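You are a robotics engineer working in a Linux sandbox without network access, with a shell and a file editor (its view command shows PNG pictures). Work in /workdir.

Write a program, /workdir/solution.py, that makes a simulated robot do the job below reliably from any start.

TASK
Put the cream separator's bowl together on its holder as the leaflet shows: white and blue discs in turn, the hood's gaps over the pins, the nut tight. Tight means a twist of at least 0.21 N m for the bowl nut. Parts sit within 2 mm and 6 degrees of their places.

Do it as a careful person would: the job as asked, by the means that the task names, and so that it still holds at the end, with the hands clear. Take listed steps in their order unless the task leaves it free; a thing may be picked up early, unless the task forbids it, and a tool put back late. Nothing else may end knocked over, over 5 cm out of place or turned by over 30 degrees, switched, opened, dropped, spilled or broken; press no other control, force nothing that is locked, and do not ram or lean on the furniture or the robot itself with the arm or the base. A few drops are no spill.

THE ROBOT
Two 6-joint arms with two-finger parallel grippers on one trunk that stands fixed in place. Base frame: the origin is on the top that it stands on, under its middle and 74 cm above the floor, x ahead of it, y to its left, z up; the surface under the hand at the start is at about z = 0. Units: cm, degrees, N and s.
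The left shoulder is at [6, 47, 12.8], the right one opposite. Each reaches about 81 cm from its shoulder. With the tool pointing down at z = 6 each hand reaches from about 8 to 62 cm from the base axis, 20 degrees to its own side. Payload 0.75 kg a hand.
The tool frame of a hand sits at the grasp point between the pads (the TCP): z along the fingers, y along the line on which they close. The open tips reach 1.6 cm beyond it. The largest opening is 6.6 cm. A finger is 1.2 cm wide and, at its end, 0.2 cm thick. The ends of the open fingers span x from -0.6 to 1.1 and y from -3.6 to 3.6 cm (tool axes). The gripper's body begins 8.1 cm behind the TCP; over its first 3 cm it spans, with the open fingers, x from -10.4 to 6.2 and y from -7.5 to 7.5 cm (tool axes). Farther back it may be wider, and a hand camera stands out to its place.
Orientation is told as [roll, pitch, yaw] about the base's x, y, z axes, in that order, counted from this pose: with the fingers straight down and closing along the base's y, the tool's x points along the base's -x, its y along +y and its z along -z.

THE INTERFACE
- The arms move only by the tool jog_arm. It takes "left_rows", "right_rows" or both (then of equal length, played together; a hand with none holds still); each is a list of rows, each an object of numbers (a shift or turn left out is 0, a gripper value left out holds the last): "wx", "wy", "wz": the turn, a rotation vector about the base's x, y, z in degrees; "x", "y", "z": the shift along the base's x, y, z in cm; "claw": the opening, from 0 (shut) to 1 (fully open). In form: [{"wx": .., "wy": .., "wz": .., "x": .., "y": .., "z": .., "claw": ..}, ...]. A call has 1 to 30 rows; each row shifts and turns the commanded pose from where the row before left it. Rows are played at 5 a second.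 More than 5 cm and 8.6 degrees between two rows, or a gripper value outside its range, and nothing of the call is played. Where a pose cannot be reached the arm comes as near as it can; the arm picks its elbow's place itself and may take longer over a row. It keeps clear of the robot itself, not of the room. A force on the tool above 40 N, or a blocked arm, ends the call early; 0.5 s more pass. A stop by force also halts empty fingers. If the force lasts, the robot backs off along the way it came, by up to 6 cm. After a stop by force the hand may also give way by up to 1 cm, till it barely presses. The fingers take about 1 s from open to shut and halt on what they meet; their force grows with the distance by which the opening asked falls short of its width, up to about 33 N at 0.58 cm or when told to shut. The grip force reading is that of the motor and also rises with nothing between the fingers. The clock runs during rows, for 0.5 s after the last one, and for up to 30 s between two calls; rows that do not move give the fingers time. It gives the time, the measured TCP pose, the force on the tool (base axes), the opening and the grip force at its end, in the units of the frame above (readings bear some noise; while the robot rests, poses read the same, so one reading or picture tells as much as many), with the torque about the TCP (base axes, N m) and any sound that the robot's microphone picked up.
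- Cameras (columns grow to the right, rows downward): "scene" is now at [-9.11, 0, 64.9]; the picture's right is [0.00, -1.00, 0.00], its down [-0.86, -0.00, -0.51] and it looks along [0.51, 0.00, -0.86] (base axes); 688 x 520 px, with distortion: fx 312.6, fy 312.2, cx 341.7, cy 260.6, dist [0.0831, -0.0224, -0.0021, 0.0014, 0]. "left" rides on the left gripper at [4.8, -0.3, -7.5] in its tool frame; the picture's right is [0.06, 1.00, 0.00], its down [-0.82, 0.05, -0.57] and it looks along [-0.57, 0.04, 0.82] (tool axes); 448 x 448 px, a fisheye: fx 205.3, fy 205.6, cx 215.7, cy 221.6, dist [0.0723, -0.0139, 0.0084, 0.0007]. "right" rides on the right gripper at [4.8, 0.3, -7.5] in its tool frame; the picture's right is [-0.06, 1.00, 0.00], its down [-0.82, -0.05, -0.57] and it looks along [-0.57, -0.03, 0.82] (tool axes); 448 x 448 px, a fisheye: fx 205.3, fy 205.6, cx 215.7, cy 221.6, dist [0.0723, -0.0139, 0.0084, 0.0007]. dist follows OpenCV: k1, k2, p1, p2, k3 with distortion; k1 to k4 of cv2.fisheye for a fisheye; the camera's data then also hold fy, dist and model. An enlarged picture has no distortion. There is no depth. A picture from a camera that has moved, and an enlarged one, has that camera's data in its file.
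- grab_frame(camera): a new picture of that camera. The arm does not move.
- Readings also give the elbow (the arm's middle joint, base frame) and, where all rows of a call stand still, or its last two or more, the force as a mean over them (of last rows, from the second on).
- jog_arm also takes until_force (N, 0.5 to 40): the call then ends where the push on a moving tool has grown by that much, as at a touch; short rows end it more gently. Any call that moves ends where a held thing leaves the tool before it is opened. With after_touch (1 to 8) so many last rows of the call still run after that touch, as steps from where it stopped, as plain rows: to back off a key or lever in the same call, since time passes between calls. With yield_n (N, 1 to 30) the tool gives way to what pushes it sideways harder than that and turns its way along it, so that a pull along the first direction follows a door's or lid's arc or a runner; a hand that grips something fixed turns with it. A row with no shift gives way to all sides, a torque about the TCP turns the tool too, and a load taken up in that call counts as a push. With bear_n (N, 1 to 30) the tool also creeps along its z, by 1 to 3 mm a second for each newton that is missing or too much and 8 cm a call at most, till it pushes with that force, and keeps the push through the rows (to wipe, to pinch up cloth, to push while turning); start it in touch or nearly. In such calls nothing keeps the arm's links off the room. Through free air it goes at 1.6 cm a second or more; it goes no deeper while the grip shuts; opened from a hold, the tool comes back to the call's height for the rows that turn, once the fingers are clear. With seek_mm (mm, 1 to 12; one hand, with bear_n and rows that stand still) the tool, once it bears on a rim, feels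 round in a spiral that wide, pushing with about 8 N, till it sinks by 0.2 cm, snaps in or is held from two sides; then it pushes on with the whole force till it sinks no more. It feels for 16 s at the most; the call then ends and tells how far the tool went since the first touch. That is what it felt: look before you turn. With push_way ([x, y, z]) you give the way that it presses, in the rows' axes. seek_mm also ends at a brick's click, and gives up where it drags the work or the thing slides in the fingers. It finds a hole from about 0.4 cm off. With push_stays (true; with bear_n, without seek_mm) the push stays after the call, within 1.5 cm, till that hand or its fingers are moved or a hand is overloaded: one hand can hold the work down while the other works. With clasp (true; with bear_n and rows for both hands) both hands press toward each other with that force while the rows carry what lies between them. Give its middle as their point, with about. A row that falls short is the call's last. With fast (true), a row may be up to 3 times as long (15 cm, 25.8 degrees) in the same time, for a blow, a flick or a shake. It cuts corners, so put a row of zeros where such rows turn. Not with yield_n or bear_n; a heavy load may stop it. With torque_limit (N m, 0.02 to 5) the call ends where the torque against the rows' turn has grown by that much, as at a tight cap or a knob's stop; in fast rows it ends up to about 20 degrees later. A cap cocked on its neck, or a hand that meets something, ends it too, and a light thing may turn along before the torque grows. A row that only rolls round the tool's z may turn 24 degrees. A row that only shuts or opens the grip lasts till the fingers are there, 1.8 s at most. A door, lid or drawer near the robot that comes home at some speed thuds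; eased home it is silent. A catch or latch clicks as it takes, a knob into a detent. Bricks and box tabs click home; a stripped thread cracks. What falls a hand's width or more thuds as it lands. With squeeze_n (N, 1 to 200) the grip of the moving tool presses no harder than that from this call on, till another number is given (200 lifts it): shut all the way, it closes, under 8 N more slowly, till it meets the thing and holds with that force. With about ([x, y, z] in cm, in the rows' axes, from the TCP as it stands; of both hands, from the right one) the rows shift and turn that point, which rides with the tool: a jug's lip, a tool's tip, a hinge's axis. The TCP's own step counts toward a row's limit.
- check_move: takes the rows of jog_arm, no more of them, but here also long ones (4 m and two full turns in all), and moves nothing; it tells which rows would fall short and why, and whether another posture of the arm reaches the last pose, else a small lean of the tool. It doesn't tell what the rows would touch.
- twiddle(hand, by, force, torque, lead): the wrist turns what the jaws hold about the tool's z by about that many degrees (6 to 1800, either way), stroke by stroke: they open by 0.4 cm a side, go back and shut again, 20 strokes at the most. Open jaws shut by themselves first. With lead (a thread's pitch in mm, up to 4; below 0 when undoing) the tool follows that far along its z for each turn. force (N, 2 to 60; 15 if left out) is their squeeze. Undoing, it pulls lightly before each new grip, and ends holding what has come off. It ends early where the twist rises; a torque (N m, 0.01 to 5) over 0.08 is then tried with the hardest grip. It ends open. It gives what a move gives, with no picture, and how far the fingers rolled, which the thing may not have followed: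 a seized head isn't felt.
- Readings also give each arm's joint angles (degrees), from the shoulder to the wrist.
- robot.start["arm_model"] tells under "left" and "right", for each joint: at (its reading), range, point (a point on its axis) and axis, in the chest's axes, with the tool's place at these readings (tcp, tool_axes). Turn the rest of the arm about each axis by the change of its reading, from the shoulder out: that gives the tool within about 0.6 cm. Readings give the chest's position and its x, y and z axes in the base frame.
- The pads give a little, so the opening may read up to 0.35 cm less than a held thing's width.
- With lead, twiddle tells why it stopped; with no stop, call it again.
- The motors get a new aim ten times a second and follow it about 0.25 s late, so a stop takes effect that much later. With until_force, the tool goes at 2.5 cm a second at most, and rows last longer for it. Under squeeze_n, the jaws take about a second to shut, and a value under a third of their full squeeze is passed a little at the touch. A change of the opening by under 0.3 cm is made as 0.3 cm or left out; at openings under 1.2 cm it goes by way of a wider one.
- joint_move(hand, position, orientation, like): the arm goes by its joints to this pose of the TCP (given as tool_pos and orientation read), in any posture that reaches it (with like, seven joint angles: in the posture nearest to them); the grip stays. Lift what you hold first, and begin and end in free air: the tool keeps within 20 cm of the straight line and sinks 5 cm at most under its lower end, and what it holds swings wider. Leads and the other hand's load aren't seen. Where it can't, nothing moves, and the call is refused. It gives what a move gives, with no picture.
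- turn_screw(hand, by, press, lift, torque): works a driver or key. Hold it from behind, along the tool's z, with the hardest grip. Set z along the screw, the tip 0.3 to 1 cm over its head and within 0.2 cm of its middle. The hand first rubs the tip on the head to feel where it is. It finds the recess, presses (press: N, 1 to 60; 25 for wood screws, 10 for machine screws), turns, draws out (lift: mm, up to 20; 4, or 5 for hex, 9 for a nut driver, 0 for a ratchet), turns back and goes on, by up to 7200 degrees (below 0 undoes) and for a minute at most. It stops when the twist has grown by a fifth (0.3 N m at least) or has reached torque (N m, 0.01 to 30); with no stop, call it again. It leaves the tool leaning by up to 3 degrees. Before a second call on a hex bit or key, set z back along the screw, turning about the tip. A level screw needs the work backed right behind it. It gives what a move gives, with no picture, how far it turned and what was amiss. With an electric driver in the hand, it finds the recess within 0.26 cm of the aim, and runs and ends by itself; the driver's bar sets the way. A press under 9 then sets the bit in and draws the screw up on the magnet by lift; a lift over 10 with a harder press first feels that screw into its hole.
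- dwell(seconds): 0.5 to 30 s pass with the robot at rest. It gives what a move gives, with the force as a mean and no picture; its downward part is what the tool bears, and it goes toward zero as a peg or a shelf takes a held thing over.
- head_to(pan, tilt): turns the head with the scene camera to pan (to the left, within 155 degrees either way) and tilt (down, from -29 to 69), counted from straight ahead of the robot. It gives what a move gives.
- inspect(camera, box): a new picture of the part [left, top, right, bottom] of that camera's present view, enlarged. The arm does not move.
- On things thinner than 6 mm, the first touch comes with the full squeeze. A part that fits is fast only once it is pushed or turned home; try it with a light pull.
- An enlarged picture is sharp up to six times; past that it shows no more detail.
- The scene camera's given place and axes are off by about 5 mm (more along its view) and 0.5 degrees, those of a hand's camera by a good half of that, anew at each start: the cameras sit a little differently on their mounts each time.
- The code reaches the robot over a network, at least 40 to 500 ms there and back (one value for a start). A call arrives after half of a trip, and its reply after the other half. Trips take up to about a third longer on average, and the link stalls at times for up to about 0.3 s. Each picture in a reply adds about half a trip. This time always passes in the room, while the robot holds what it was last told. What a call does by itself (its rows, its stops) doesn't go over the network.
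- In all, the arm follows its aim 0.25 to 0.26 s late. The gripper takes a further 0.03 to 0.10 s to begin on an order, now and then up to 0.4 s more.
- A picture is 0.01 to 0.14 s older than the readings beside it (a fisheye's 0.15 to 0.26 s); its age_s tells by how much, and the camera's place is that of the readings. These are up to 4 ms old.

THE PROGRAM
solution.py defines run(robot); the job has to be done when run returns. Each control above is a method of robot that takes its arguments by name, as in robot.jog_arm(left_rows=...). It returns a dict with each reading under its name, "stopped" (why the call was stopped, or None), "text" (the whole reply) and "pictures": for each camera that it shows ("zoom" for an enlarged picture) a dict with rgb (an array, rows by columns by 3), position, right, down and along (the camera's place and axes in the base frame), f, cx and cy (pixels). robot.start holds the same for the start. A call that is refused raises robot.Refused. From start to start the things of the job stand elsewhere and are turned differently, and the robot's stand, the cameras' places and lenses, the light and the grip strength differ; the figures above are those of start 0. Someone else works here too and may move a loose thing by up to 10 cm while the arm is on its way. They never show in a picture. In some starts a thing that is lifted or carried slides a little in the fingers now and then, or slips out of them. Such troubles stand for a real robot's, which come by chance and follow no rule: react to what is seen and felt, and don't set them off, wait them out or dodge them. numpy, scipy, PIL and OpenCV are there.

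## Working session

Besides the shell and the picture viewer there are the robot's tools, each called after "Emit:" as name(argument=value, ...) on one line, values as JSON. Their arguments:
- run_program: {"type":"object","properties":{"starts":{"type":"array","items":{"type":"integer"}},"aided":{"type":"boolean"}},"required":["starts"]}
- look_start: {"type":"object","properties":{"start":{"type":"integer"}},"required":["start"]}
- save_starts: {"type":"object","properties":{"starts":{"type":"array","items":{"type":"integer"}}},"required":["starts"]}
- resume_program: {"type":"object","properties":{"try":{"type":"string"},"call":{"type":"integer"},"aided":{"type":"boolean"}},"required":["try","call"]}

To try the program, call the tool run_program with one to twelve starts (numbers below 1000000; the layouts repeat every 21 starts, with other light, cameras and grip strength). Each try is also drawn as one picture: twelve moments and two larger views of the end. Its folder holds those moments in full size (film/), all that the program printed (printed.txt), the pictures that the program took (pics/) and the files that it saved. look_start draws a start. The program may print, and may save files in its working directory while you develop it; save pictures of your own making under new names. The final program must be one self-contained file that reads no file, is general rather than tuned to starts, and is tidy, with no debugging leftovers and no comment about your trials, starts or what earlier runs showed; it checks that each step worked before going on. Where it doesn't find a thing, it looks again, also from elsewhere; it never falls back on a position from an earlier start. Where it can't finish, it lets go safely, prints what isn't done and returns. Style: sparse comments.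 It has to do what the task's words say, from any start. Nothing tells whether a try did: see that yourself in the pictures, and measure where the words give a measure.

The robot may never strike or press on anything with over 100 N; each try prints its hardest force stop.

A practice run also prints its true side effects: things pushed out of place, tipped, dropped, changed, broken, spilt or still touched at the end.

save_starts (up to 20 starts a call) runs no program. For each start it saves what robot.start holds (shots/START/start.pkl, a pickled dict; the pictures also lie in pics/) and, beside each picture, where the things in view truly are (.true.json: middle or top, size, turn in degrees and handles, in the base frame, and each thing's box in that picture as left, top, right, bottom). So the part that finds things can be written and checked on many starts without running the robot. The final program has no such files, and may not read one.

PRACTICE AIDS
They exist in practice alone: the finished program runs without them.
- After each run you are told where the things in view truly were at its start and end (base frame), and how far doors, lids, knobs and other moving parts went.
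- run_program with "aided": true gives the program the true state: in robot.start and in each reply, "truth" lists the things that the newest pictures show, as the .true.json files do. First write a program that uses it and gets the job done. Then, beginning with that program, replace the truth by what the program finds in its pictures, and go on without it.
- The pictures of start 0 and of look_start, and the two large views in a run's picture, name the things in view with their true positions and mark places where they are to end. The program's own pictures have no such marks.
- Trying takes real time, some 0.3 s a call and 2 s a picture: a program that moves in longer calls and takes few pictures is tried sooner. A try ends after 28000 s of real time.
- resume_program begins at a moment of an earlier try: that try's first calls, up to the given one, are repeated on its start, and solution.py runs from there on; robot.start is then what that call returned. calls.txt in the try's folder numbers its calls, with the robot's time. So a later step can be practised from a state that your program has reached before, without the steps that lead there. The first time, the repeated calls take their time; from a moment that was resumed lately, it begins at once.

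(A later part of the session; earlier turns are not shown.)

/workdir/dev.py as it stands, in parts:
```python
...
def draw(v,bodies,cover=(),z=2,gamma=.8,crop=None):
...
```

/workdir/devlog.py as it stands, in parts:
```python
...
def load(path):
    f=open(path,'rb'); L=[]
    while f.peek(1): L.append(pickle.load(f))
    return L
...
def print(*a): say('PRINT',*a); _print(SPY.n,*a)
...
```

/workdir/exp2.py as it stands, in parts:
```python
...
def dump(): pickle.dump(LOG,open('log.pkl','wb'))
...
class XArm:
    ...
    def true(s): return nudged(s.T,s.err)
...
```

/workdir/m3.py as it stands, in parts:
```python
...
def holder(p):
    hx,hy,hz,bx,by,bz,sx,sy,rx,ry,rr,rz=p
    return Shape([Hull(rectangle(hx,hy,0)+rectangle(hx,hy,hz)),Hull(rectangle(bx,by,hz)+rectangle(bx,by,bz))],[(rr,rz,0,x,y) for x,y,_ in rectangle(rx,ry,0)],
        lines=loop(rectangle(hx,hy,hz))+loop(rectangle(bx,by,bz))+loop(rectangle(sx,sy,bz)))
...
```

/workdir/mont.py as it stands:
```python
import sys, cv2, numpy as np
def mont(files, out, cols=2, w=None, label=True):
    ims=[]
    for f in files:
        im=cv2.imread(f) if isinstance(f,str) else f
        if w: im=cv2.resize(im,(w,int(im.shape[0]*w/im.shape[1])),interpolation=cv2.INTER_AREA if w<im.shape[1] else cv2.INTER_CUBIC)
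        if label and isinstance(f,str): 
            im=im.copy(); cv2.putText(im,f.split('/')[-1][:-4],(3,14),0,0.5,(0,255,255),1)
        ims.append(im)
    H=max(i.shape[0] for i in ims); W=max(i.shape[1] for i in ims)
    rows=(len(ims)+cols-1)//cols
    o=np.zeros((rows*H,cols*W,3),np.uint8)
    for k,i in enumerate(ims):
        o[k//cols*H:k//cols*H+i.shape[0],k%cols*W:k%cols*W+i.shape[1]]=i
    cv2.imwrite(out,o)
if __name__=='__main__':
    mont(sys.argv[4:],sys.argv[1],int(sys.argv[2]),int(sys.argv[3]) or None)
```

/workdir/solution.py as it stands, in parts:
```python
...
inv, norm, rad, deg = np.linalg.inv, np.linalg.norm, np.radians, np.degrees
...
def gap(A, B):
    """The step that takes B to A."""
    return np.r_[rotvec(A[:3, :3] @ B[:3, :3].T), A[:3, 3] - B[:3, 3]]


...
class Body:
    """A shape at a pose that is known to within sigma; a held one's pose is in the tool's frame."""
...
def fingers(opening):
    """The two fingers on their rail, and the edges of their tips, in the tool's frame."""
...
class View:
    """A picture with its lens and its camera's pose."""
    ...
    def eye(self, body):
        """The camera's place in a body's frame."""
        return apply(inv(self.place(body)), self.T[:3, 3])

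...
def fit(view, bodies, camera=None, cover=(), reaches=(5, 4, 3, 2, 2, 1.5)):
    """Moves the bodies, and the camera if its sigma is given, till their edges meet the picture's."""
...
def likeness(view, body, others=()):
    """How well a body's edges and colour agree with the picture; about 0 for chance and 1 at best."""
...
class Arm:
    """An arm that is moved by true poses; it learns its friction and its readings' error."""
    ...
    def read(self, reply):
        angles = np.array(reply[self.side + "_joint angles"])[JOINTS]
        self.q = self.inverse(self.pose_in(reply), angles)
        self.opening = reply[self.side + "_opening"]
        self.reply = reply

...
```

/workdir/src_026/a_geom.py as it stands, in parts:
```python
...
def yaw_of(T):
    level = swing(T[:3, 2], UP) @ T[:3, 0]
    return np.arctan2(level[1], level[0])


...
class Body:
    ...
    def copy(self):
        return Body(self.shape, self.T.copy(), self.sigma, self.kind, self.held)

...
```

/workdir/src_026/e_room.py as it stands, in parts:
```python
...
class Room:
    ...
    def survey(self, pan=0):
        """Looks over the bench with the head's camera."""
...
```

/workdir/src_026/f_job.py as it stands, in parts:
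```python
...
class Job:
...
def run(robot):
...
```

```bash
cd /workdir; cat dev.py ed.py; cat > t70.py <<'EOF'
import pickle,glob,os
exec(open('solution.py').read())
np.set_printoptions(precision=2,suppress=True,linewidth=170)
class R: pass
starts=[(int(d.split('/')[1]),pickle.load(open(d,'rb'))) for d in glob.glob('shots/*/start.pkl')]
for n,s in sorted(starts,key=lambda a:a[0]):
    r=R(); r.start=s; out=f'{n:4d}'
    for side in('left','right'):
        a=Arm(r,side); v=View(s['pictures'][side]); nom=inv(a.first)@v.T
        v.T=a.mount; tips=Body(fingers(a.opening)[1],np.eye(4)); fit(v,[tips],reaches=(1.5,))
        g=gap(a.mount,nom); out+=f' | {side} {deg(g[:3])} {g[3:]} sup {tips.support:.2f} L {likeness(v,tips):.2f}'
    print(out)
EOF
export OMP_NUM_THREADS=1; python3 t70.py
```

```text
import glob,pickle,json,sys
for _f in sorted(glob.glob('/workdir/src/[a-f]_*.py')): exec(compile(open(_f).read(),_f,'exec'))
from mont import mont
np.set_printoptions(precision=2,suppress=True,linewidth=170)
def draw(v,bodies,cover=(),z=2,gamma=.8,crop=None):
    im=cv2.resize((255*(v.rgb[...,::-1]/255.)**gamma).astype(np.uint8),None,fx=z,fy=z,interpolation=cv2.INTER_CUBIC)
    al=[]
    for b in bodies:
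        X,D,E=v.outline(b,[*bodies,*cover])
        if not len(X): continue
        uv=v.project(apply(v.place(b),X)); al.append(uv)
        for u in uv: cv2.circle(im,tuple(np.round(((u+.5)*z-.5)*8).astype(int)),6,(255,0,255) if b.held else (0,255,0),-1,cv2.LINE_AA,3)
    if crop is not None:
        c=(v.project(np.array(crop[0],float))*z).astype(int); h=crop[1]
        im=cv2.getRectSubPix(im,(2*h,2*h),(float(c[0]),float(c[1])))
    return im
def ori(o): return Rotation.from_euler('xyz',o,degrees=True).as_matrix()@np.diag([-1.,1,-1])
def shapefit(make,p0,obs,sig,reaches=(5,4,3,3,2,2,2),free=None):
    """obs: list of (view, fn(shape)->(bodies, index of body, camera sigma, cover))"""
    p=np.array(p0,float)
    for reach in reaches:
        A=np.diag(1/np.array(sig)**2); B=-A@(p-p0)
        for v,bodies,idx,cam,cover in obs:
            for i in idx: bodies[i].shape=make(p)
            fit(v,bodies,cam,cover,(reach,reach))
            for i in idx:
                b=bodies[i]; T=v.place(b); eye=apply(inv(T),v.T[:3,3])
                X,D,E=v.outline(b,[*bodies,*cover])
                if len(X)<5: continue
                uv,n=v.normals(T,X,D); off,st=v.crossings(uv,n,reach)
                w=np.minimum(st,1.5)**.7*(st>.12)/(1+(off/(.4*reach))**2)**2; k=np.arange(len(X)),w.argmax(1); off,w=off[k],w[k]
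                J=[]
                for j in range(len(p)):
                    s=make(p+1e-3*np.eye(len(p))[j]); s.solids=[]
                    X1,_,E1=s.edges(eye,v.f[0]); d=norm(X[:,None]-X1[None],axis=2)+9*(E[:,None]!=E1[None]); X1=X1[d.argmin(1)]
                    J.append(np.where(d.min(1)<.01,((v.project(apply(T,X1))-uv)*n).sum(1)*1e3,0))
                J=np.array(J).T
                if free is not None:
                    W=apply(T,X); g=np.stack([((v.project(W+e)-uv)*n).sum(1) for e in np.eye(3)*1e-3],1)*1e3
                    K=np.c_[np.cross(W-T[:3,3],g),g][:,free]; J=J-K@np.linalg.lstsq(K*np.sqrt(w)[:,None],J*np.sqrt(w)[:,None],rcond=1e-6)[0]
                A+=J.T@(J*w[:,None]); B+=J.T@(w*off)
        p=p+np.linalg.solve(A,B)
    return p,np.sqrt(np.diag(inv(A)))
def sub(path,a,b):
    s=open(path).read(); assert s.count(a)==1,(path,a,s.count(a)); open(path,'w').write(s.replace(a,b))
G,P,V,A,R,J=['src/'+n+'.py' for n in('a_geom','b_parts','c_view','d_arm','e_room','f_job')]
   0 | left [-0.08  0.17  0.02] [-0.43  0.16  0.09] sup 0.95 L 0.91 | right [-0.17  0.24  0.22] [ 0.08 -0.21  0.13] sup 1.00 L 0.94
   1 | left [-0.    0.23 -0.13] [ 0.37  0.23 -0.33] sup 0.95 L 0.92 | right [ 0.04  0.12 -0.02] [-0.42 -0.12  0.34] sup 0.94 L 0.89
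   2 | left [-0.22  0.03  0.17] [ 0.34 -0.22 -0.24] sup 0.99 L 0.88 | right [0.1  0.05 0.05] [ 0.1  -0.13 -0.05] sup 0.96 L 0.83
   3 | left [-0.23  0.14  0.01] [-0.29  0.17 -0.17] sup 0.93 L 0.84 | right [-0.11  0.08 -0.03] [ 0.15  0.22 -0.15] sup 0.97 L 0.90
   4 | left [-0.18  0.18 -0.04] [-0.16  0.13  0.24] sup 0.97 L 0.91 | right [ 0.05  0.06 -0.09] [ 0.12 -0.01  0.03] sup 0.95 L 0.91
   5 | left [-0.13  0.15  0.07] [-0.01  0.24  0.02] sup 0.97 L 0.90 | right [-0.01 -0.04  0.18] [ 0.35  0.17 -0.23] sup 0.94 L 0.83
   6 | left [ 0.05  0.08 -0.15] [ 0.33 -0.2  -0.72] sup 0.99 L 0.96 | right [0.03 0.07 0.03] [-0.1   0.02 -0.48] sup 0.98 L 0.94
   7 | left [-0.09  0.08 -0.06] [-0.33 -0.08  0.52] sup 1.00 L 0.97 | right [ 0.05  0.1  -0.05] [ 0.35 -0.13 -0.26] sup 0.99 L 0.95
   8 | left [-0.05  0.12 -0.07] [0.24 0.02 0.17] sup 0.99 L 0.92 | right [-0.17  0.15  0.33] [-0.48  0.15  0.07] sup 0.95 L 0.86
   9 | left [-0.12  0.13 -0.09] [-0.11 -0.01 -0.1 ] sup 0.96 L 0.97 | right [0.1  0.12 0.  ] [-0.15  0.09 -0.01] sup 0.99 L 0.93
  10 | left [-0.1   0.07  0.01] [-0.06  0.26 -0.02] sup 0.95 L 0.95 | right [0.11 0.09 0.07] [-0.03 -0.09 -0.25] sup 0.99 L 0.94
  11 | left [-0.07 -0.02 -0.01] [-0.05  0.16 -0.23] sup 0.96 L 0.93 | right [-0.01  0.16 -0.02] [-0.13 -0.05  0.07] sup 0.90 L 0.75
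  12 | left [-0.22  0.11  0.14] [-0.37 -0.04  0.05] sup 0.98 L 0.93 | right [-0.11  0.13  0.08] [-0.34  0.53 -0.25] sup 0.98 L 0.94
  13 | left [-0.24  0.3   0.02] [-0.04  0.38  0.04] sup 0.99 L 0.95 | right [-0.09  0.12 -0.11] [-0.09 -0.21  0.13] sup 1.00 L 0.95
  14 | left [-0.26  0.1   0.07] [ 0.02 -0.23  0.31] sup 0.91 L 0.90 | right [ 0.01  0.1  -0.15] [-0.29 -0.5   0.48] sup 0.90 L 0.77
  15 | left [-0.08  0.08 -0.  ] [ 0.07 -0.03 -0.84] sup 0.89 L 0.78 | right [0.09 0.15 0.01] [-0.15  0.05 -0.13] sup 0.80 L 0.62
  16 | left [ 0.02  0.15 -0.07] [-0.   -0.27 -0.04] sup 1.00 L 0.96 | right [-0.23  0.04  0.07] [-0.    0.01  0.04] sup 0.95 L 0.76
  17 | left [-0.07  0.28  0.15] [ 0.05 -0.29 -0.16] sup 0.99 L 0.95 | right [-0.07  0.2   0.12] [-0.2   0.03  0.24] sup 0.97 L 0.92
  18 | left [ 0.09  0.08 -0.4 ] [0.14 0.01 0.05] sup 0.96 L 0.84 | right [-0.09  0.16 -0.23] [-0.19 -0.08  0.14] sup 0.90 L 0.81
  19 | left [-0.04  0.19  0.06] [ 0.48  0.27 -0.15] sup 0.99 L 0.96 | right [0.1  0.17 0.1 ] [-0.62  0.24  0.19] sup 0.99 L 0.93
  20 | left [-0.1  -0.04 -0.18] [-0.18  0.05 -0.05] sup 0.96 L 0.95 | right [-0.03  0.11  0.3 ] [-0.18  0.06 -0.04] sup 0.96 L 0.81
 211 | left [-0.04  0.14 -0.33] [-0.27 -0.21  0.46] sup 0.92 L 0.83 | right [-0.11  0.23  0.2 ] [-0.14 -0.24  0.35] sup 0.86 L 0.75
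 213 | left [-0.16  0.01 -0.03] [-0.19  0.07  0.16] sup 0.97 L 0.90 | right [-0.21  0.11  0.01] [-0.32  0.03 -0.08] sup 0.88 L 0.81
 214 | left [-0.19  0.03  0.01] [0.09 0.03 0.12] sup 0.97 L 0.93 | right [ 0.    0.02 -0.03] [-0.27  0.09 -0.11] sup 0.99 L 0.92
 216 | left [-0.01  0.14 -0.04] [ 0.16 -0.02 -0.07] sup 0.86 L 0.90 | right [0.08 0.13 0.12] [-0.35  0.01  0.3 ] sup 0.94 L 0.87
 218 | left [ 0.21  0.11 -0.34] [-0.02  0.27  0.1 ] sup 0.93 L 0.91 | right [-0.03  0.   -0.1 ] [ 0.03 -0.08 -0.05] sup 0.99 L 0.94
 220 | left [ 0.18  0.1  -0.31] [-0.3  -0.07  0.11] sup 0.99 L 0.95 | right [0.18 0.2  0.11] [-0.33 -0.03  0.32] sup 0.99 L 0.95
 221 | left [-0.09 -0.02  0.04] [-0.13  0.14 -0.57] sup 0.92 L 0.93 | right [-0.07 -0.02  0.05] [-0.1  -0.14 -0.12] sup 0.90 L 0.84
 222 | left [-0.25  0.22  0.25] [-0.29  0.17 -0.2 ] sup 0.96 L 0.87 | right [-0.31  0.11  0.06] [ 0.08  0.32 -0.05] sup 0.99 L 0.94
 224 | left [-0.05  0.15 -0.06] [-0.17  0.01  0.43] sup 0.97 L 0.90 | right [ 0.06  0.14 -0.09] [-0.11 -0.37 -0.03] sup 0.96 L 0.86
 228 | left [-0.09  0.24 -0.08] [-0.07  0.22  0.22] sup 0.97 L 0.93 | right [-0.23  0.14  0.08] [-0.34 -0.18  0.15] sup 0.91 L 0.79
 229 | left [-0.05  0.13 -0.12] [-0.57 -0.11  0.2 ] sup 1.00 L 0.97 | right [-0.01 -0.09  0.64] [-0.42  0.52  0.58] sup 0.85 L 0.84
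```

```bash
cd /workdir; cat > t71.py <<'EOF'
from dev import *
class R: pass
ims=[]
for n,side in((229,'right'),(229,'left'),(15,'right'),(211,'right')):
    s=pickle.load(open(f'shots/{n}/start.pkl','rb')); r=R(); r.start=s
    a=Arm(r,side); v=View(s['pictures'][side]); v.T=a.mount; tips=Body(fingers(a.opening)[1],np.eye(4))
    im=draw(v,[tips],z=3); ims.append(im[450:1050,:1344])
im=np.vstack(ims[:2]); cv2.imwrite('pics/a.png',im)
EOF
python3 t71.py
```

```text
(no output)
```

View /workdir/pics/a.png

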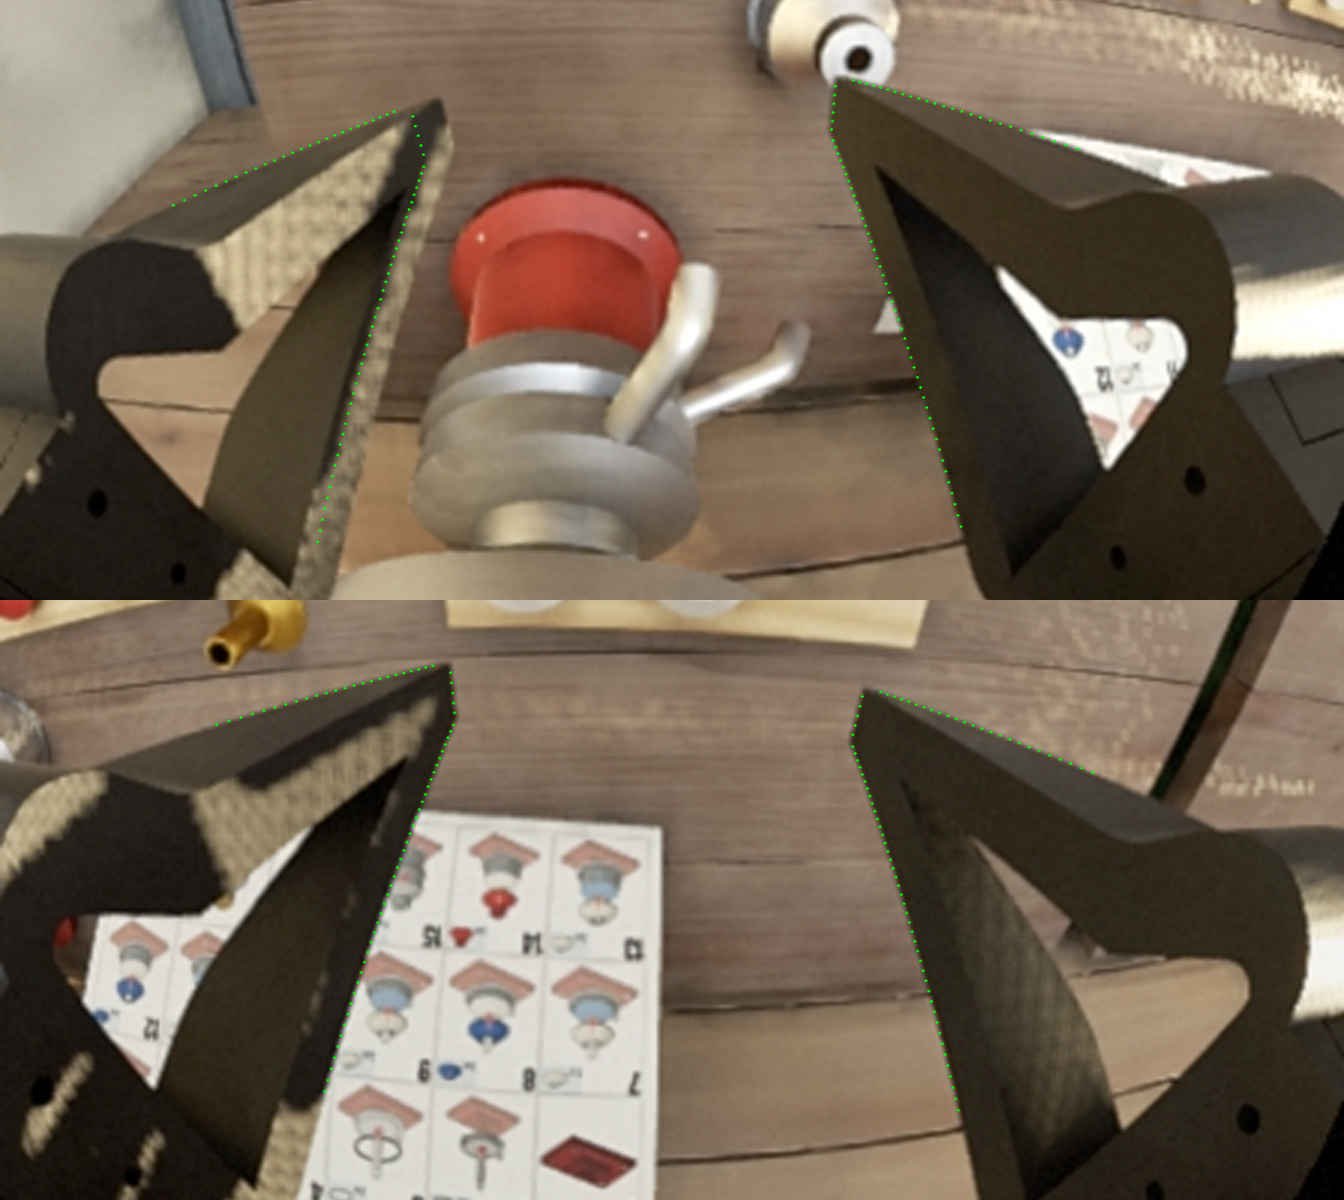

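View /workdir/runs/026_start221/film.png

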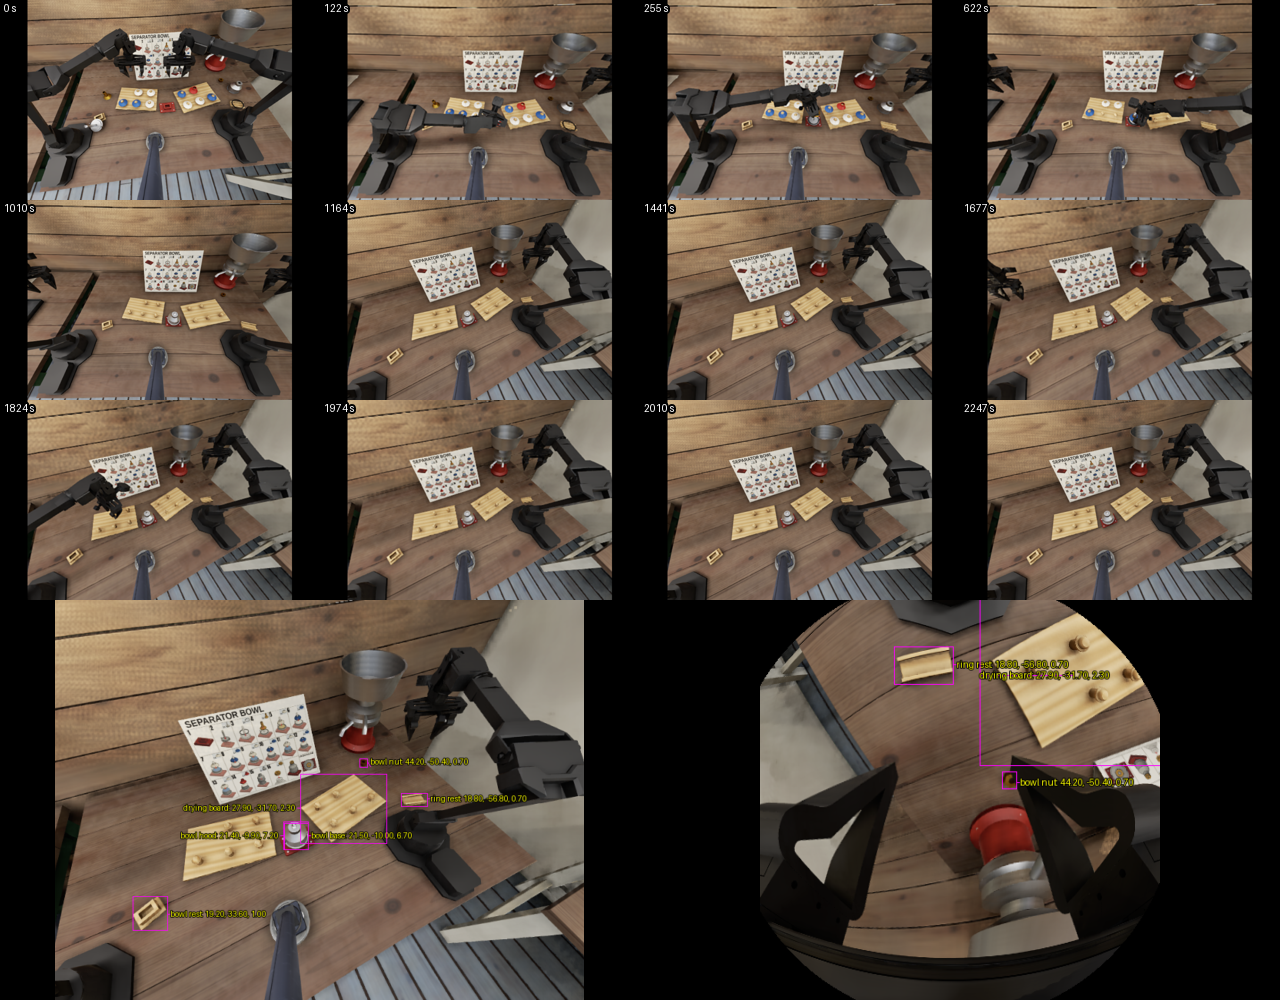

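```bash
cd /workdir; ls runs/026_start221/pics/*.png | xargs -n1 basename | tr '\n' ' ' | cut -c1-6000; python3 -c "
import json
for t in json.load(open('shots/221/pics/000_scene.true.json')): print(t)
" | cut -c1-200 | grep -v disc
```

```text
000_left.png 000_right.png 000_scene.png 007_scene.png 008_zoom.png 009_zoom.png 010_zoom.png 011_zoom.png 012_zoom.png 013_zoom.png 014_zoom.png 019_right.png 026_left.png 036_left.png 037_zoom.png 041_left.png 042_zoom.png 049_left.png 055_left.png 056_zoom.png 061_left.png 062_zoom.png 067_left.png 069_left.png 074_left.png 075_zoom.png 082_right.png 086_right.png 094_right.png 098_right.png 1005_scene.png 1006_zoom.png 1007_zoom.png 1008_zoom.png 1009_zoom.png 100_right.png 1010_zoom.png 1011_zoom.png 1013_scene.png 1014_zoom.png 1015_zoom.png 1016_zoom.png 1017_zoom.png 1018_zoom.png 1019_zoom.png 1021_scene.png 1022_zoom.png 1023_zoom.png 1024_zoom.png 1025_zoom.png 1026_zoom.png 1027_zoom.png 1030_left.png 1034_right.png 1038_left.png 103_right.png 1042_right.png 1046_left.png 104_right.png 1050_right.png 1054_left.png 1057_left.png 1064_scene.png 1065_zoom.png 1066_zoom.png 1067_zoom.png 1068_zoom.png 1069_zoom.png 106_right.png 1070_zoom.png 1072_scene.png 1073_zoom.png 1074_zoom.png 1075_zoom.png 1076_zoom.png 1077_zoom.png 1078_zoom.png 1080_scene.png 1081_zoom.png 1082_zoom.png 1083_zoom.png 1084_zoom.png 1085_zoom.png 1086_zoom.png 1089_left.png 1093_right.png 1097_left.png 1101_right.png 1105_left.png 1109_right.png 1113_left.png 1116_left.png 111_right.png 112_zoom.png 118_left.png 124_left.png 128_left.png 132_left.png 137_left.png 143_left.png 145_left.png 150_left.png 157_right.png 163_right.png 170_right.png 172_right.png 174_right.png 177_right.png 178_right.png 180_right.png 182_right.png 186_right.png 190_right.png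 194_right.png 201_right.png 203_right.png 205_right.png 207_right.png 209_right.png 211_right.png 213_right.png 215_right.png 219_right.png 223_right.png 228_right.png 234_right.png 237_right.png 240_right.png 242_right.png 243_right.png 248_right.png 250_right.png 253_right.png 257_right.png 260_right.png 265_right.png 271_right.png 274_right.png 276_right.png 278_right.png 279_right.png 285_right.png 287_right.png 289_right.png 291_right.png 295_right.png 299_right.png 304_right.png 309_right.png 311_right.png 314_right.png 317_right.png 318_right.png 320_right.png 322_right.png 326_right.png 329_right.png 333_right.png 340_right.png 342_right.png 344_right.png 346_right.png 347_right.png 350_right.png 352_right.png 354_right.png 357_right.png 361_right.png 364_right.png 370_right.png 375_right.png 378_right.png 380_right.png 382_right.png 383_right.png 385_right.png 387_right.png 389_right.png 393_right.png 399_left.png 404_left.png 410_left.png 412_left.png 414_left.png 416_left.png 417_left.png 419_left.png 422_left.png 426_left.png 429_left.png 435_left.png 440_left.png 442_left.png 445_left.png 447_left.png 448_left.png 453_left.png 455_left.png 459_left.png 465_right.png 472_right.png 478_right.png 480_right.png 485_right.png 488_right.png 491_right.png 495_right.png 499_right.png 500_zoom.png 504_right.png 508_right.png 509_zoom.png 512_right.png 514_zoom.png 517_right.png 520_right.png 522_right.png 523_right.png 524_zoom.png 529_right.png 531_right.png 533_right.png 534_zoom.png 539_right.png 542_right.png 544_right.png 549_right.png 550_zoom.png 554_right.png 555_zoom.png 561_right.png 570_scene.png 571_zoom.png 572_zoom.png 573_zoom.png 574_zoom.png 575_zoom.png 576_zoom.png 580_scene.png 581_zoom.png 582_zoom.png 583_zoom.png 584_zoom.png 585_zoom.png 586_zoom.png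 588_scene.png 589_zoom.png 590_zoom.png 591_zoom.png 592_zoom.png 593_zoom.png 594_zoom.png 596_scene.png 597_zoom.png 598_zoom.png 599_zoom.png 600_zoom.png 601_zoom.png 602_zoom.png 605_left.png 609_right.png 613_left.png 617_right.png 621_left.png 626_right.png 630_left.png 633_left.png 640_scene.png 641_zoom.png 642_zoom.png 643_zoom.png 644_zoom.png 645_zoom.png 646_zoom.png 648_scene.png 649_zoom.png 650_zoom.png 651_zoom.png 652_zoom.png 653_zoom.png 654_zoom.png 656_scene.png 657_zoom.png 658_zoom.png 659_zoom.png 660_zoom.png 661_zoom.png 662_zoom.png 665_left.png 669_right.png 673_left.png 677_right.png 681_left.png 686_right.png 690_left.png 693_left.png 700_scene.png 701_zoom.png 702_zoom.png 703_zoom.png 704_zoom.png 705_zoom.png 706_zoom.png 708_scene.png 709_zoom.png 710_zoom.png 711_zoom.png 712_zoom.png 713_zoom.png 714_zoom.png 716_scene.png 717_zoom.png 718_zoom.png 719_zoom.png 720_zoom.png 721_zoom.png 722_zoom.png 725_left.png 729_right.png 733_left.png 737_right.png 741_left.png 746_right.png 750_left.png 753_left.png 760_scene.png 761_zoom.png 762_zoom.png 763_zoom.png 764_zoom.png 765_zoom.png 766_zoom.png 768_scene.png 769_zoom.png 770_zoom.png 771_zoom.png 772_zoom.png 773_zoom.png 774_zoom.png 776_scene.png 777_zoom.png 778_zoom.png 779_zoom.png 780_zoom.png 781_zoom.png 782_zoom.png 785_left.png 789_right.png 793_left.png 797_right.png 801_left.png 805_right.png 810_left.png 813_left.png 819_left.png 825_scene.png 826_zoom.png 827_zoom.png 828_zoom.png 829_zoom.png 830_zoom.png 831_zoom.png 833_scene.png 834_zoom.png 835_zoom.png 836_zoom.png 837_zoom.png 838_zoom.png 839_zoom.png 841_scene.png 842_zoom.png 843_zoom.png 844_zoom.png 845_zoom.png 846_zoom.png 847_zoom.png 850_left.png 854_right.png 858_left.png 862_right.png 866_left.png 870_right.png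 874_left.png 878_left.png 885_scene.png 886_zoom.png 887_zoom.png 888_zoom.png 889_zoom.png 890_zoom.png 891_zoom.png 893_scene.png 894_zoom.png 895_zoom.png 896_zoom.png 897_zoom.png 898_zoom.png 899_zoom.png 901_scene.png 902_zoom.png 903_zoom.png 904_zoom.png 905_zoom.png 906_zoom.png 907_zoom.png 910_left.png 914_right.png 918_left.png 922_right.png 926_left.png 930_right.png 934_left.png 937_left.png 945_scene.png 946_zoom.png 947_zoom.png 948_zoom.png 949_zoom.png 950_zoom.png 951_zoom.png 953_scene.png 954_zoom.png 955_zoom.png 956_zoom.png 957_zoom.png 958_zoom.png 959_zoom.png 961_scene.png 962_zoom.png 963_zoom.png 964_zoom.png 965_zoom.png 966_zoom.png 967_zoom.png 970_left.png 974_right.png 978_left.png 982_right.png 986_left.png 990_right.png 994_left.png 997_left.png 
time_s
things
```

```bash
cd /workdir; sed -n 540,572p runs/026_start221/calls.txt | tr '\n' ';'; cat mont.py; python3 - <<'EOF'
import cv2,numpy as np,json
d='runs/026_start221/pics/'
ims=[]
for n in ('549_right','550_zoom','554_right','555_zoom','561_right','574_zoom'):
    im=cv2.imread(d+n+'.png'); im=(255*(im/255.)**.7).astype(np.uint8); ims.append(cv2.resize(im,(560,560),interpolation=cv2.INTER_CUBIC)); j=json.load(open(d+n+'.json')); print(n,j['position'],j['along'])
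cv2.imwrite('pics/a.png',np.vstack([np.hstack(ims[:3]),np.hstack(ims[3:])]))
for t in json.load(open('shots/221/pics/000_scene.true.json'))['things']:
    if 'disc' not in t['name']: print({k:v for k,v in t.items() if k!='box'})
EOF
```

```text
540 1019.4 s inspect;541 1020.2 s inspect;542 1020.9 s inspect;543 1021.6 s inspect;544 1030.7 s head_to;545 1031.2 s grab_frame;546 1031.9 s inspect;547 1032.5 s inspect;548 1033.2 s inspect;549 1034.0 s inspect;550 1034.7 s inspect;551 1035.4 s inspect;552 1043.0 s check_move;553 1045.2 s jog_arm;554 1045.7 s grab_frame;555 1047.6 s check_move;556 1050.3 s jog_arm;557 1052.5 s jog_arm;558 1053.0 s grab_frame;559 1055.6 s check_move;560 1057.8 s jog_arm;561 1061.5 s jog_arm;562 1062.0 s grab_frame;563 1064.7 s check_move;564 1068.4 s jog_arm;565 1072.1 s jog_arm;566 1072.5 s grab_frame;567 1074.5 s check_move;568 1078.2 s jog_arm;569 1083.7 s jog_arm;570 1084.1 s grab_frame;571 1086.2 s check_move;572 1091.7 s jog_arm;import sys, cv2, numpy as np
def mont(files, out, cols=2, w=None, label=True):
    ims=[]
    for f in files:
        im=cv2.imread(f) if isinstance(f,str) else f
        if w: im=cv2.resize(im,(w,int(im.shape[0]*w/im.shape[1])),interpolation=cv2.INTER_AREA if w<im.shape[1] else cv2.INTER_CUBIC)
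        if label and isinstance(f,str): 
            im=im.copy(); cv2.putText(im,f.split('/')[-1][:-4],(3,14),0,0.5,(0,255,255),1)
        ims.append(im)
    H=max(i.shape[0] for i in ims); W=max(i.shape[1] for i in ims)
    rows=(len(ims)+cols-1)//cols
    o=np.zeros((rows*H,cols*W,3),np.uint8)
    for k,i in enumerate(ims):
        o[k//cols*H:k//cols*H+i.shape[0],k%cols*W:k%cols*W+i.shape[1]]=i
    cv2.imwrite(out,o)
if __name__=='__main__':
    mont(sys.argv[4:],sys.argv[1],int(sys.argv[2]),int(sys.argv[3]) or None)
549_right [25.4, -16.75, 20.17] [-0.3888, 0.7084, -0.5891]
550_zoom [25.41, -16.74, 20.2] [-0.3885, 0.7088, -0.5888]
554_right [32.19, -58.41, 11.13] [0.7946, 0.4271, -0.4315]
555_zoom [32.2, -58.41, 11.14] [0.7947, 0.427, -0.4313]
561_right [32.96, -57.4, 4.52] [0.8713, 0.4322, -0.2323]
574_zoom [-8.48, -0.01, 65.61] [0.5884, -0.0007, -0.8086]
{'name': 'bowl base', 'centre': [12.3, 35.0, 5.2], 'size': [8.2, 7.6, 10.6], 'yaw': -112.0, 'tilt': 22, 'foot_top_z': [-1.1, 11.5]}
{'name': 'sealing ring', 'centre': [18.9, -56.5, 1.5], 'size': [7.1, 7.1, 0.4], 'yaw': -105.0, 'tilt': 0, 'foot_top_z': [1.3, 1.7]}
{'name': 'distributor cone', 'centre': [35.0, 32.0, 2.9], 'size': [5.5, 5.5, 5.7], 'yaw': -25.0, 'tilt': 0, 'foot_top_z': [0.0, 5.7]}
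{'name': 'bowl hood', 'centre': [31.6, -60.0, 3.6], 'size': [8.0, 7.9, 7.2], 'yaw': -77.0, 'tilt': 0, 'foot_top_z': [0.0, 7.2]}
{'name': 'bowl nut', 'centre': [40.5, -54.4, 0.7], 'size': [3.0, 3.5, 1.3], 'yaw': 175.0, 'tilt': 0, 'foot_top_z': [0.0, 1.3]}
{'name': 'drying board', 'centre': [30.7, 10.1, 2.3], 'size': [27.6, 18.0, 4.5], 'yaw': -99.0, 'tilt': 0, 'foot_top_z': [0.0, 4.5]}
```

View /workdir/pics/a.png

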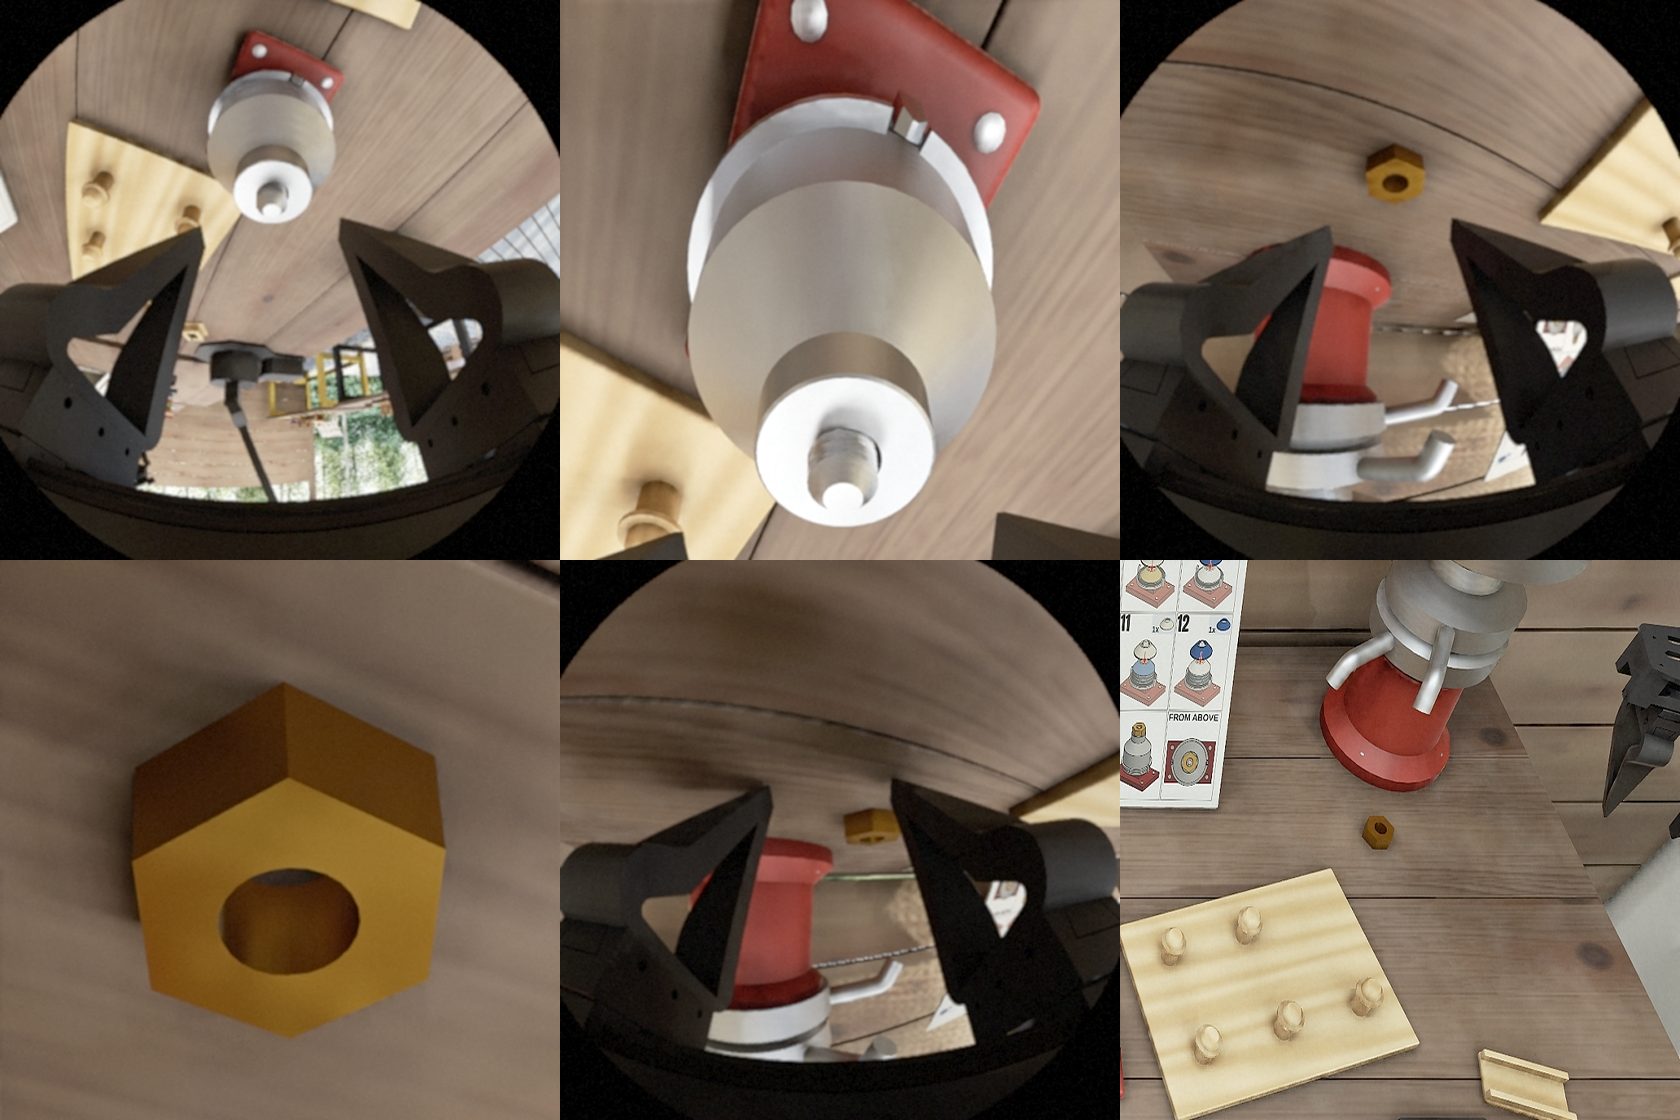

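```bash
cd /workdir; sed -n 495,545p runs/026_start221/calls.txt | tr '\n' ';'; echo; cat fake.py | head -80; cat t38.py | head -40
```

```text
495 956.5 s jog_arm;496 958.1 s jog_arm;497 960.1 s jog_arm;498 960.6 s grab_frame;499 961.5 s inspect;500 962.6 s check_move;501 969.7 s jog_arm;502 972.5 s jog_arm;503 973.1 s grab_frame;504 973.9 s inspect;505 974.9 s check_move;506 977.1 s jog_arm;507 978.7 s jog_arm;508 980.3 s jog_arm;509 982.7 s jog_arm;510 983.1 s grab_frame;511 984.7 s jog_arm;512 986.1 s jog_arm;513 988.3 s jog_arm;514 989.5 s jog_arm;515 991.0 s jog_arm;516 993.2 s jog_arm;517 997.9 s jog_arm;518 999.3 s head_to;519 999.8 s grab_frame;520 1000.5 s inspect;521 1001.2 s inspect;522 1001.9 s inspect;523 1002.7 s inspect;524 1003.4 s inspect;525 1004.1 s inspect;526 1006.4 s jog_arm;527 1007.8 s jog_arm;528 1009.2 s head_to;529 1009.7 s grab_frame;530 1010.4 s inspect;531 1011.1 s inspect;532 1011.9 s inspect;533 1012.6 s inspect;534 1013.3 s inspect;535 1014.0 s inspect;536 1016.9 s head_to;537 1017.3 s grab_frame;538 1018.0 s inspect;539 1018.8 s inspect;540 1019.4 s inspect;541 1020.2 s inspect;542 1020.9 s inspect;543 1021.6 s inspect;544 1030.7 s head_to;545 1031.2 s grab_frame;
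"""kinematic stand-in, to exercise the control flow"""
import sys,random,time,traceback
import lv,dev,lay
from dev import *
n=int(sys.argv[1]); noise=float(sys.argv[2]); random.seed(int(sys.argv[3]) if len(sys.argv)>3 else 0)
L=pickle.load(open(f'runs/011_start{n}/log.pkl','rb')); R14=lv.Run('014_start0')
hand=lv.unpack(R14.calls[R14.pic(400)]['r'])['pictures']; hand=list(hand.values())[0]; zoom=lv.unpack(R14.calls[409]['r'])['pictures']['zoom']
rooms=pickle.load(open('rooms.pkl','rb'))
class Fake:
    Refused=KeyError
    def __init__(s):
        s.start=L[0]['r']; s.r=dict(s.start,stopped=None,text=''); s.K={k:Arm(s,k) for k in('left','right')}; s.cmd={k:a.command for k,a in s.K.items()}; s.n=0; s.rows=0; s.turned=0
    def jog_arm(s,left_rows=None,right_rows=None,**o):
        k='left' if left_rows else 'right'; rows=left_rows or right_rows; a=s.K[k]; s.n+=1; assert len(rows)<=30; s.rows+=len(rows); s.r=dict(s.r,stopped=None)
        for r in rows:
            st=np.array([r.get(x,0) for x in('wx','wy','wz','x','y','z')]); assert norm(st[:3])<=8.6 and norm(st[3:])<=5,st
            s.cmd[k]=nudged(s.cmd[k],np.r_[rad(st[:3]),st[3:]]); q=a.inverse(s.cmd[k],a.q); m,h=a.band(a.q); a.q=np.clip(a.q,q-m-h,q-m+h)
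            if 'claw' in r:
                s.r[k+'_opening']=r['claw']*6.6
                if 'squeeze_n' in o: s.r[k+'_opening']=WIDTH[0]
            if 'torque_limit' in o: s.turned+=norm(st[:3])
        if (a.q<RANGE[k][:,0]).any() or (a.q>RANGE[k][:,1]).any(): print('   LIMIT',k,a.q)
        if 'torque_limit' in o and s.turned>2000: s.r['stopped']='torque'
        s.r[k+'_wrist_torque']=[0,0,.1 if s.turned<2000 else .7]
        T=a.forward(a.q)[0]; s.r[k+'_tool_pos']=T[:3,3]; s.r[k+'_orientation']=Rotation.from_matrix(T[:3,:3]@DOWN).as_euler('xyz',degrees=True)
        q=np.zeros(7); q[JOINTS]=a.q; s.r[k+'_joint angles']=q
        if random.random()<noise*.05: s.r['stopped']='noise'; s.cmd[k]=T
        if s.r['stopped']: s.cmd[k]=T
        return s.r
    def check_move(s,**k): assert len(list(k.values())[0])<=30; return dict(text='would fall short' if random.random()<noise else '')
    def grab_frame(s,camera): return dict(pictures={camera:hand})
    def inspect(s,camera,box): return dict(pictures={'zoom':zoom})
    def head_to(s,**k): pass
WIDTH=[0]; RANGE={k:np.array(L[0]['r']['arm_model'][k]['range'])[JOINTS] for k in('left','right')}
def ffit(view,bodies,*a,**k):
    for b in bodies:
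        b.support,b.seen=(0.9 if random.random()>noise*.3 else 0),100
        if b.kind: WIDTH[0]=GRIPS[b.kind.name].width if b.kind.name in GRIPS else 0
        if b.kind and b.kind.name=='nut' and F.turned>2000: b.T[2,3]=10.8
dev.fit=ffit; dev.shift_ring=dev.shift_body=dev.shift_camera=dev.turn_body=lambda *a,**k:None
dev.likeness=lambda *a: .9 if random.random()>noise else .1
def ffind(views,kind,level=0,tilts=0,count=1,known=(),covers=()):
    out=[]
    for k,T,sure in rooms[n]['parts']:
        if k==kind.name and all(norm(T[:2,3]-b.p[:2])>2 for b in known) and random.random()>noise: b=Body(kind.shape,T.copy(),kind=kind); b.support=.9; out.append(b)
    if kind is HOLDER_KIND: b=Body(HOLDER,rooms[n]['holder'],kind=kind); b.support=.9; out=[b]
    return out[:count]
dev.find=ffind
Room.find_machine=lambda s,w: Body(MACHINE,rooms[n]['machine']); Room.find_leaflet=lambda s,w: Body(LEAFLET,rooms[n]['leaflet'])
Room.enlarged=lambda s,w,p:w
_cg=Job.choose_grip
def cg(s,part,habit):
    r=_cg(s,part,habit); G=s.grip_for(part).pose(part.T,*r[1:])
    if not habit and 'disc' not in part.kind.name and not noise: print('  ',part.kind.name,part.p[:2],r[0].side,'twist %.0f lean %d bend %.0f roll %.0f'%(deg(r[0].twist(G)),r[2],*r[0].wrist_angles(G)),r[0].inverse(G,r[0].inverse(r[0].arc(r[0].T,G)[len(r[0].arc(r[0].T,G))//2],r[0].q)).round())
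    return r
Job.choose_grip=cg
F=Fake(); t0=time.time(); dev.run(F); print(n,'calls',F.n,'rows',F.rows,'cpu %.0f'%(time.time()-t0))
from lv import *
import time
def test(run,ns,name,truthname):
    R=Run(run); views=[]; cov=[]
    for n in ns:
        if R.calls[n]['k']['camera']=='scene': v=View(unpack(R.calls[n]['r'])['pictures']['zoom']); v.truth=R.calls[n]['r'].get('truth')
        else: v,B,cov=R.get(n)
        views.append(v)
    room=Room(None,[]); room.fallen={KINDS[name]}; t0=time.time()
    tr={tuple(t['centre']):t for v in views for t in v.truth or [] if t['name']==truthname}
    on=[t for t in tr.values() if name!='ring' and abs(t['centre'][2]-3)<.15 and t['tilt']<3]
    for t in on: b=Body(DISC,upright(np.array(t['centre'])-UP),kind=KINDS[name]); b.sure=True; room.parts.append(b)
    f=room.search(views,KINDS[name],1,cov)
    print(run,ns[0],'true',[(t['centre'],t['tilt']) for t in tr.values() if t not in on],'%.0fs'%(time.time()-t0))
    print('    ',*['%.2f %s t%.0f |'%(b.support,apply(b.T,UP*b.kind.height/2).round(1),tilt_of(b.T)) for b in f])
if __name__=='__main__':
    test('019_start38',range(115,121),'ring','sealing ring')
    test('019_start38',range(123,129),'ring','sealing ring')
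    test('019_start38',[101],'ring','sealing ring')
    test('019_start38',[322],'ring','sealing ring')
    test('019_start57',range(144,150),'white disc','white disc')
    for n in(200,204,279,315): test('019_start57',[n],'white disc','white disc')
```

```bash
cd /workdir; cat > off.py <<'EOF'
from dev import *
import os
def pic(d,name):
    j=json.load(open(f'{d}/pics/{name}.json')); j['rgb']=cv2.imread(f'{d}/pics/{name}.png')[...,::-1].copy(); return j
def names(d): return sorted((os.path.basename(f)[:-4] for f in glob.glob(d+'/pics/*.png')),key=lambda s:int(s.split('_')[0]))
class Shots:
    """hands out a finished run's pictures in order"""
    Refused=KeyError
    def __init__(s,run,at=1):
        s.d='runs/'+run; s.start=pickle.load(open(f'shots/{run.split("start")[1]}/start.pkl','rb')); s.all=names(s.d); s.seek(at)
    def seek(s,at): s.left=[n for n in s.all if int(n.split('_')[0])>=at]
    def head_to(s,**k): pass
    def grab_frame(s,camera):
        while not s.left[0].endswith(camera): s.left.pop(0)
        return dict(pictures={camera:pic(s.d,s.left.pop(0))})
    def inspect(s,camera,box): assert s.left[0].endswith('zoom'),s.left[0]; return dict(pictures={'zoom':pic(s.d,s.left.pop(0))})
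    def check_move(s,**k): return dict(text='')
EOF
cat > t72.py <<'EOF'
from off import *
S=Shots('026_start221'); j=Job(S); j.room.survey(0); r=j.room
print(r.holder.p,r.machine.p,deg(yaw_of(r.machine.T)),r.leaflet.p,[b.p for b in r.boards])
for b in r.parts: print(b.kind.name,b.p,round(b.support,2),b.sure)
pickle.dump(dict(holder=r.holder.T,machine=r.machine.T,leaflet=r.leaflet.T,boards=[b.T for b in r.boards]),open('r221.pkl','wb'))
EOF
export OMP_NUM_THREADS=1; time python3 t72.py
```

```text
[21.27 -9.66  0.  ] [ 57.46 -55.7    0.  ] 112.0 [48.15 -9.65  0.3 ] [array([30.44, 10.46,  0.  ]), array([ 27.73, -31.43,   0.  ])]
base [13.87 34.97  0.28] 0.57 True
ring [ 18.58 -56.41   1.32] 0.9 True
cone [35.01 32.39 -0.33] 0.81 True
white disc [33.46  0.63  2.13] 0.96 True
white disc [ 23.07 -32.32   2.22] 0.96 True
white disc [ 21.01 -23.37   2.16] 0.95 True
white disc [24.45  2.09  2.03] 0.95 True
white disc [34.93  9.68  2.05] 0.95 True
blue disc [26.08 11.19  1.67] 0.94 True
blue disc [27.5  20.29  1.65] 0.94 True
blue disc [ 30.15 -21.41   1.87] 0.94 True
blue disc [ 25.4  -41.59   1.81] 0.93 True
top disc [ 32.3  -30.46   1.8 ] 0.86 True
hood [ 30.9  -59.25   0.68] 0.87 True
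nut [ 40.25 -54.32   0.06] 0.9 True
real	0m11.153s
user	0m10.815s
sys	0m0.294s
```

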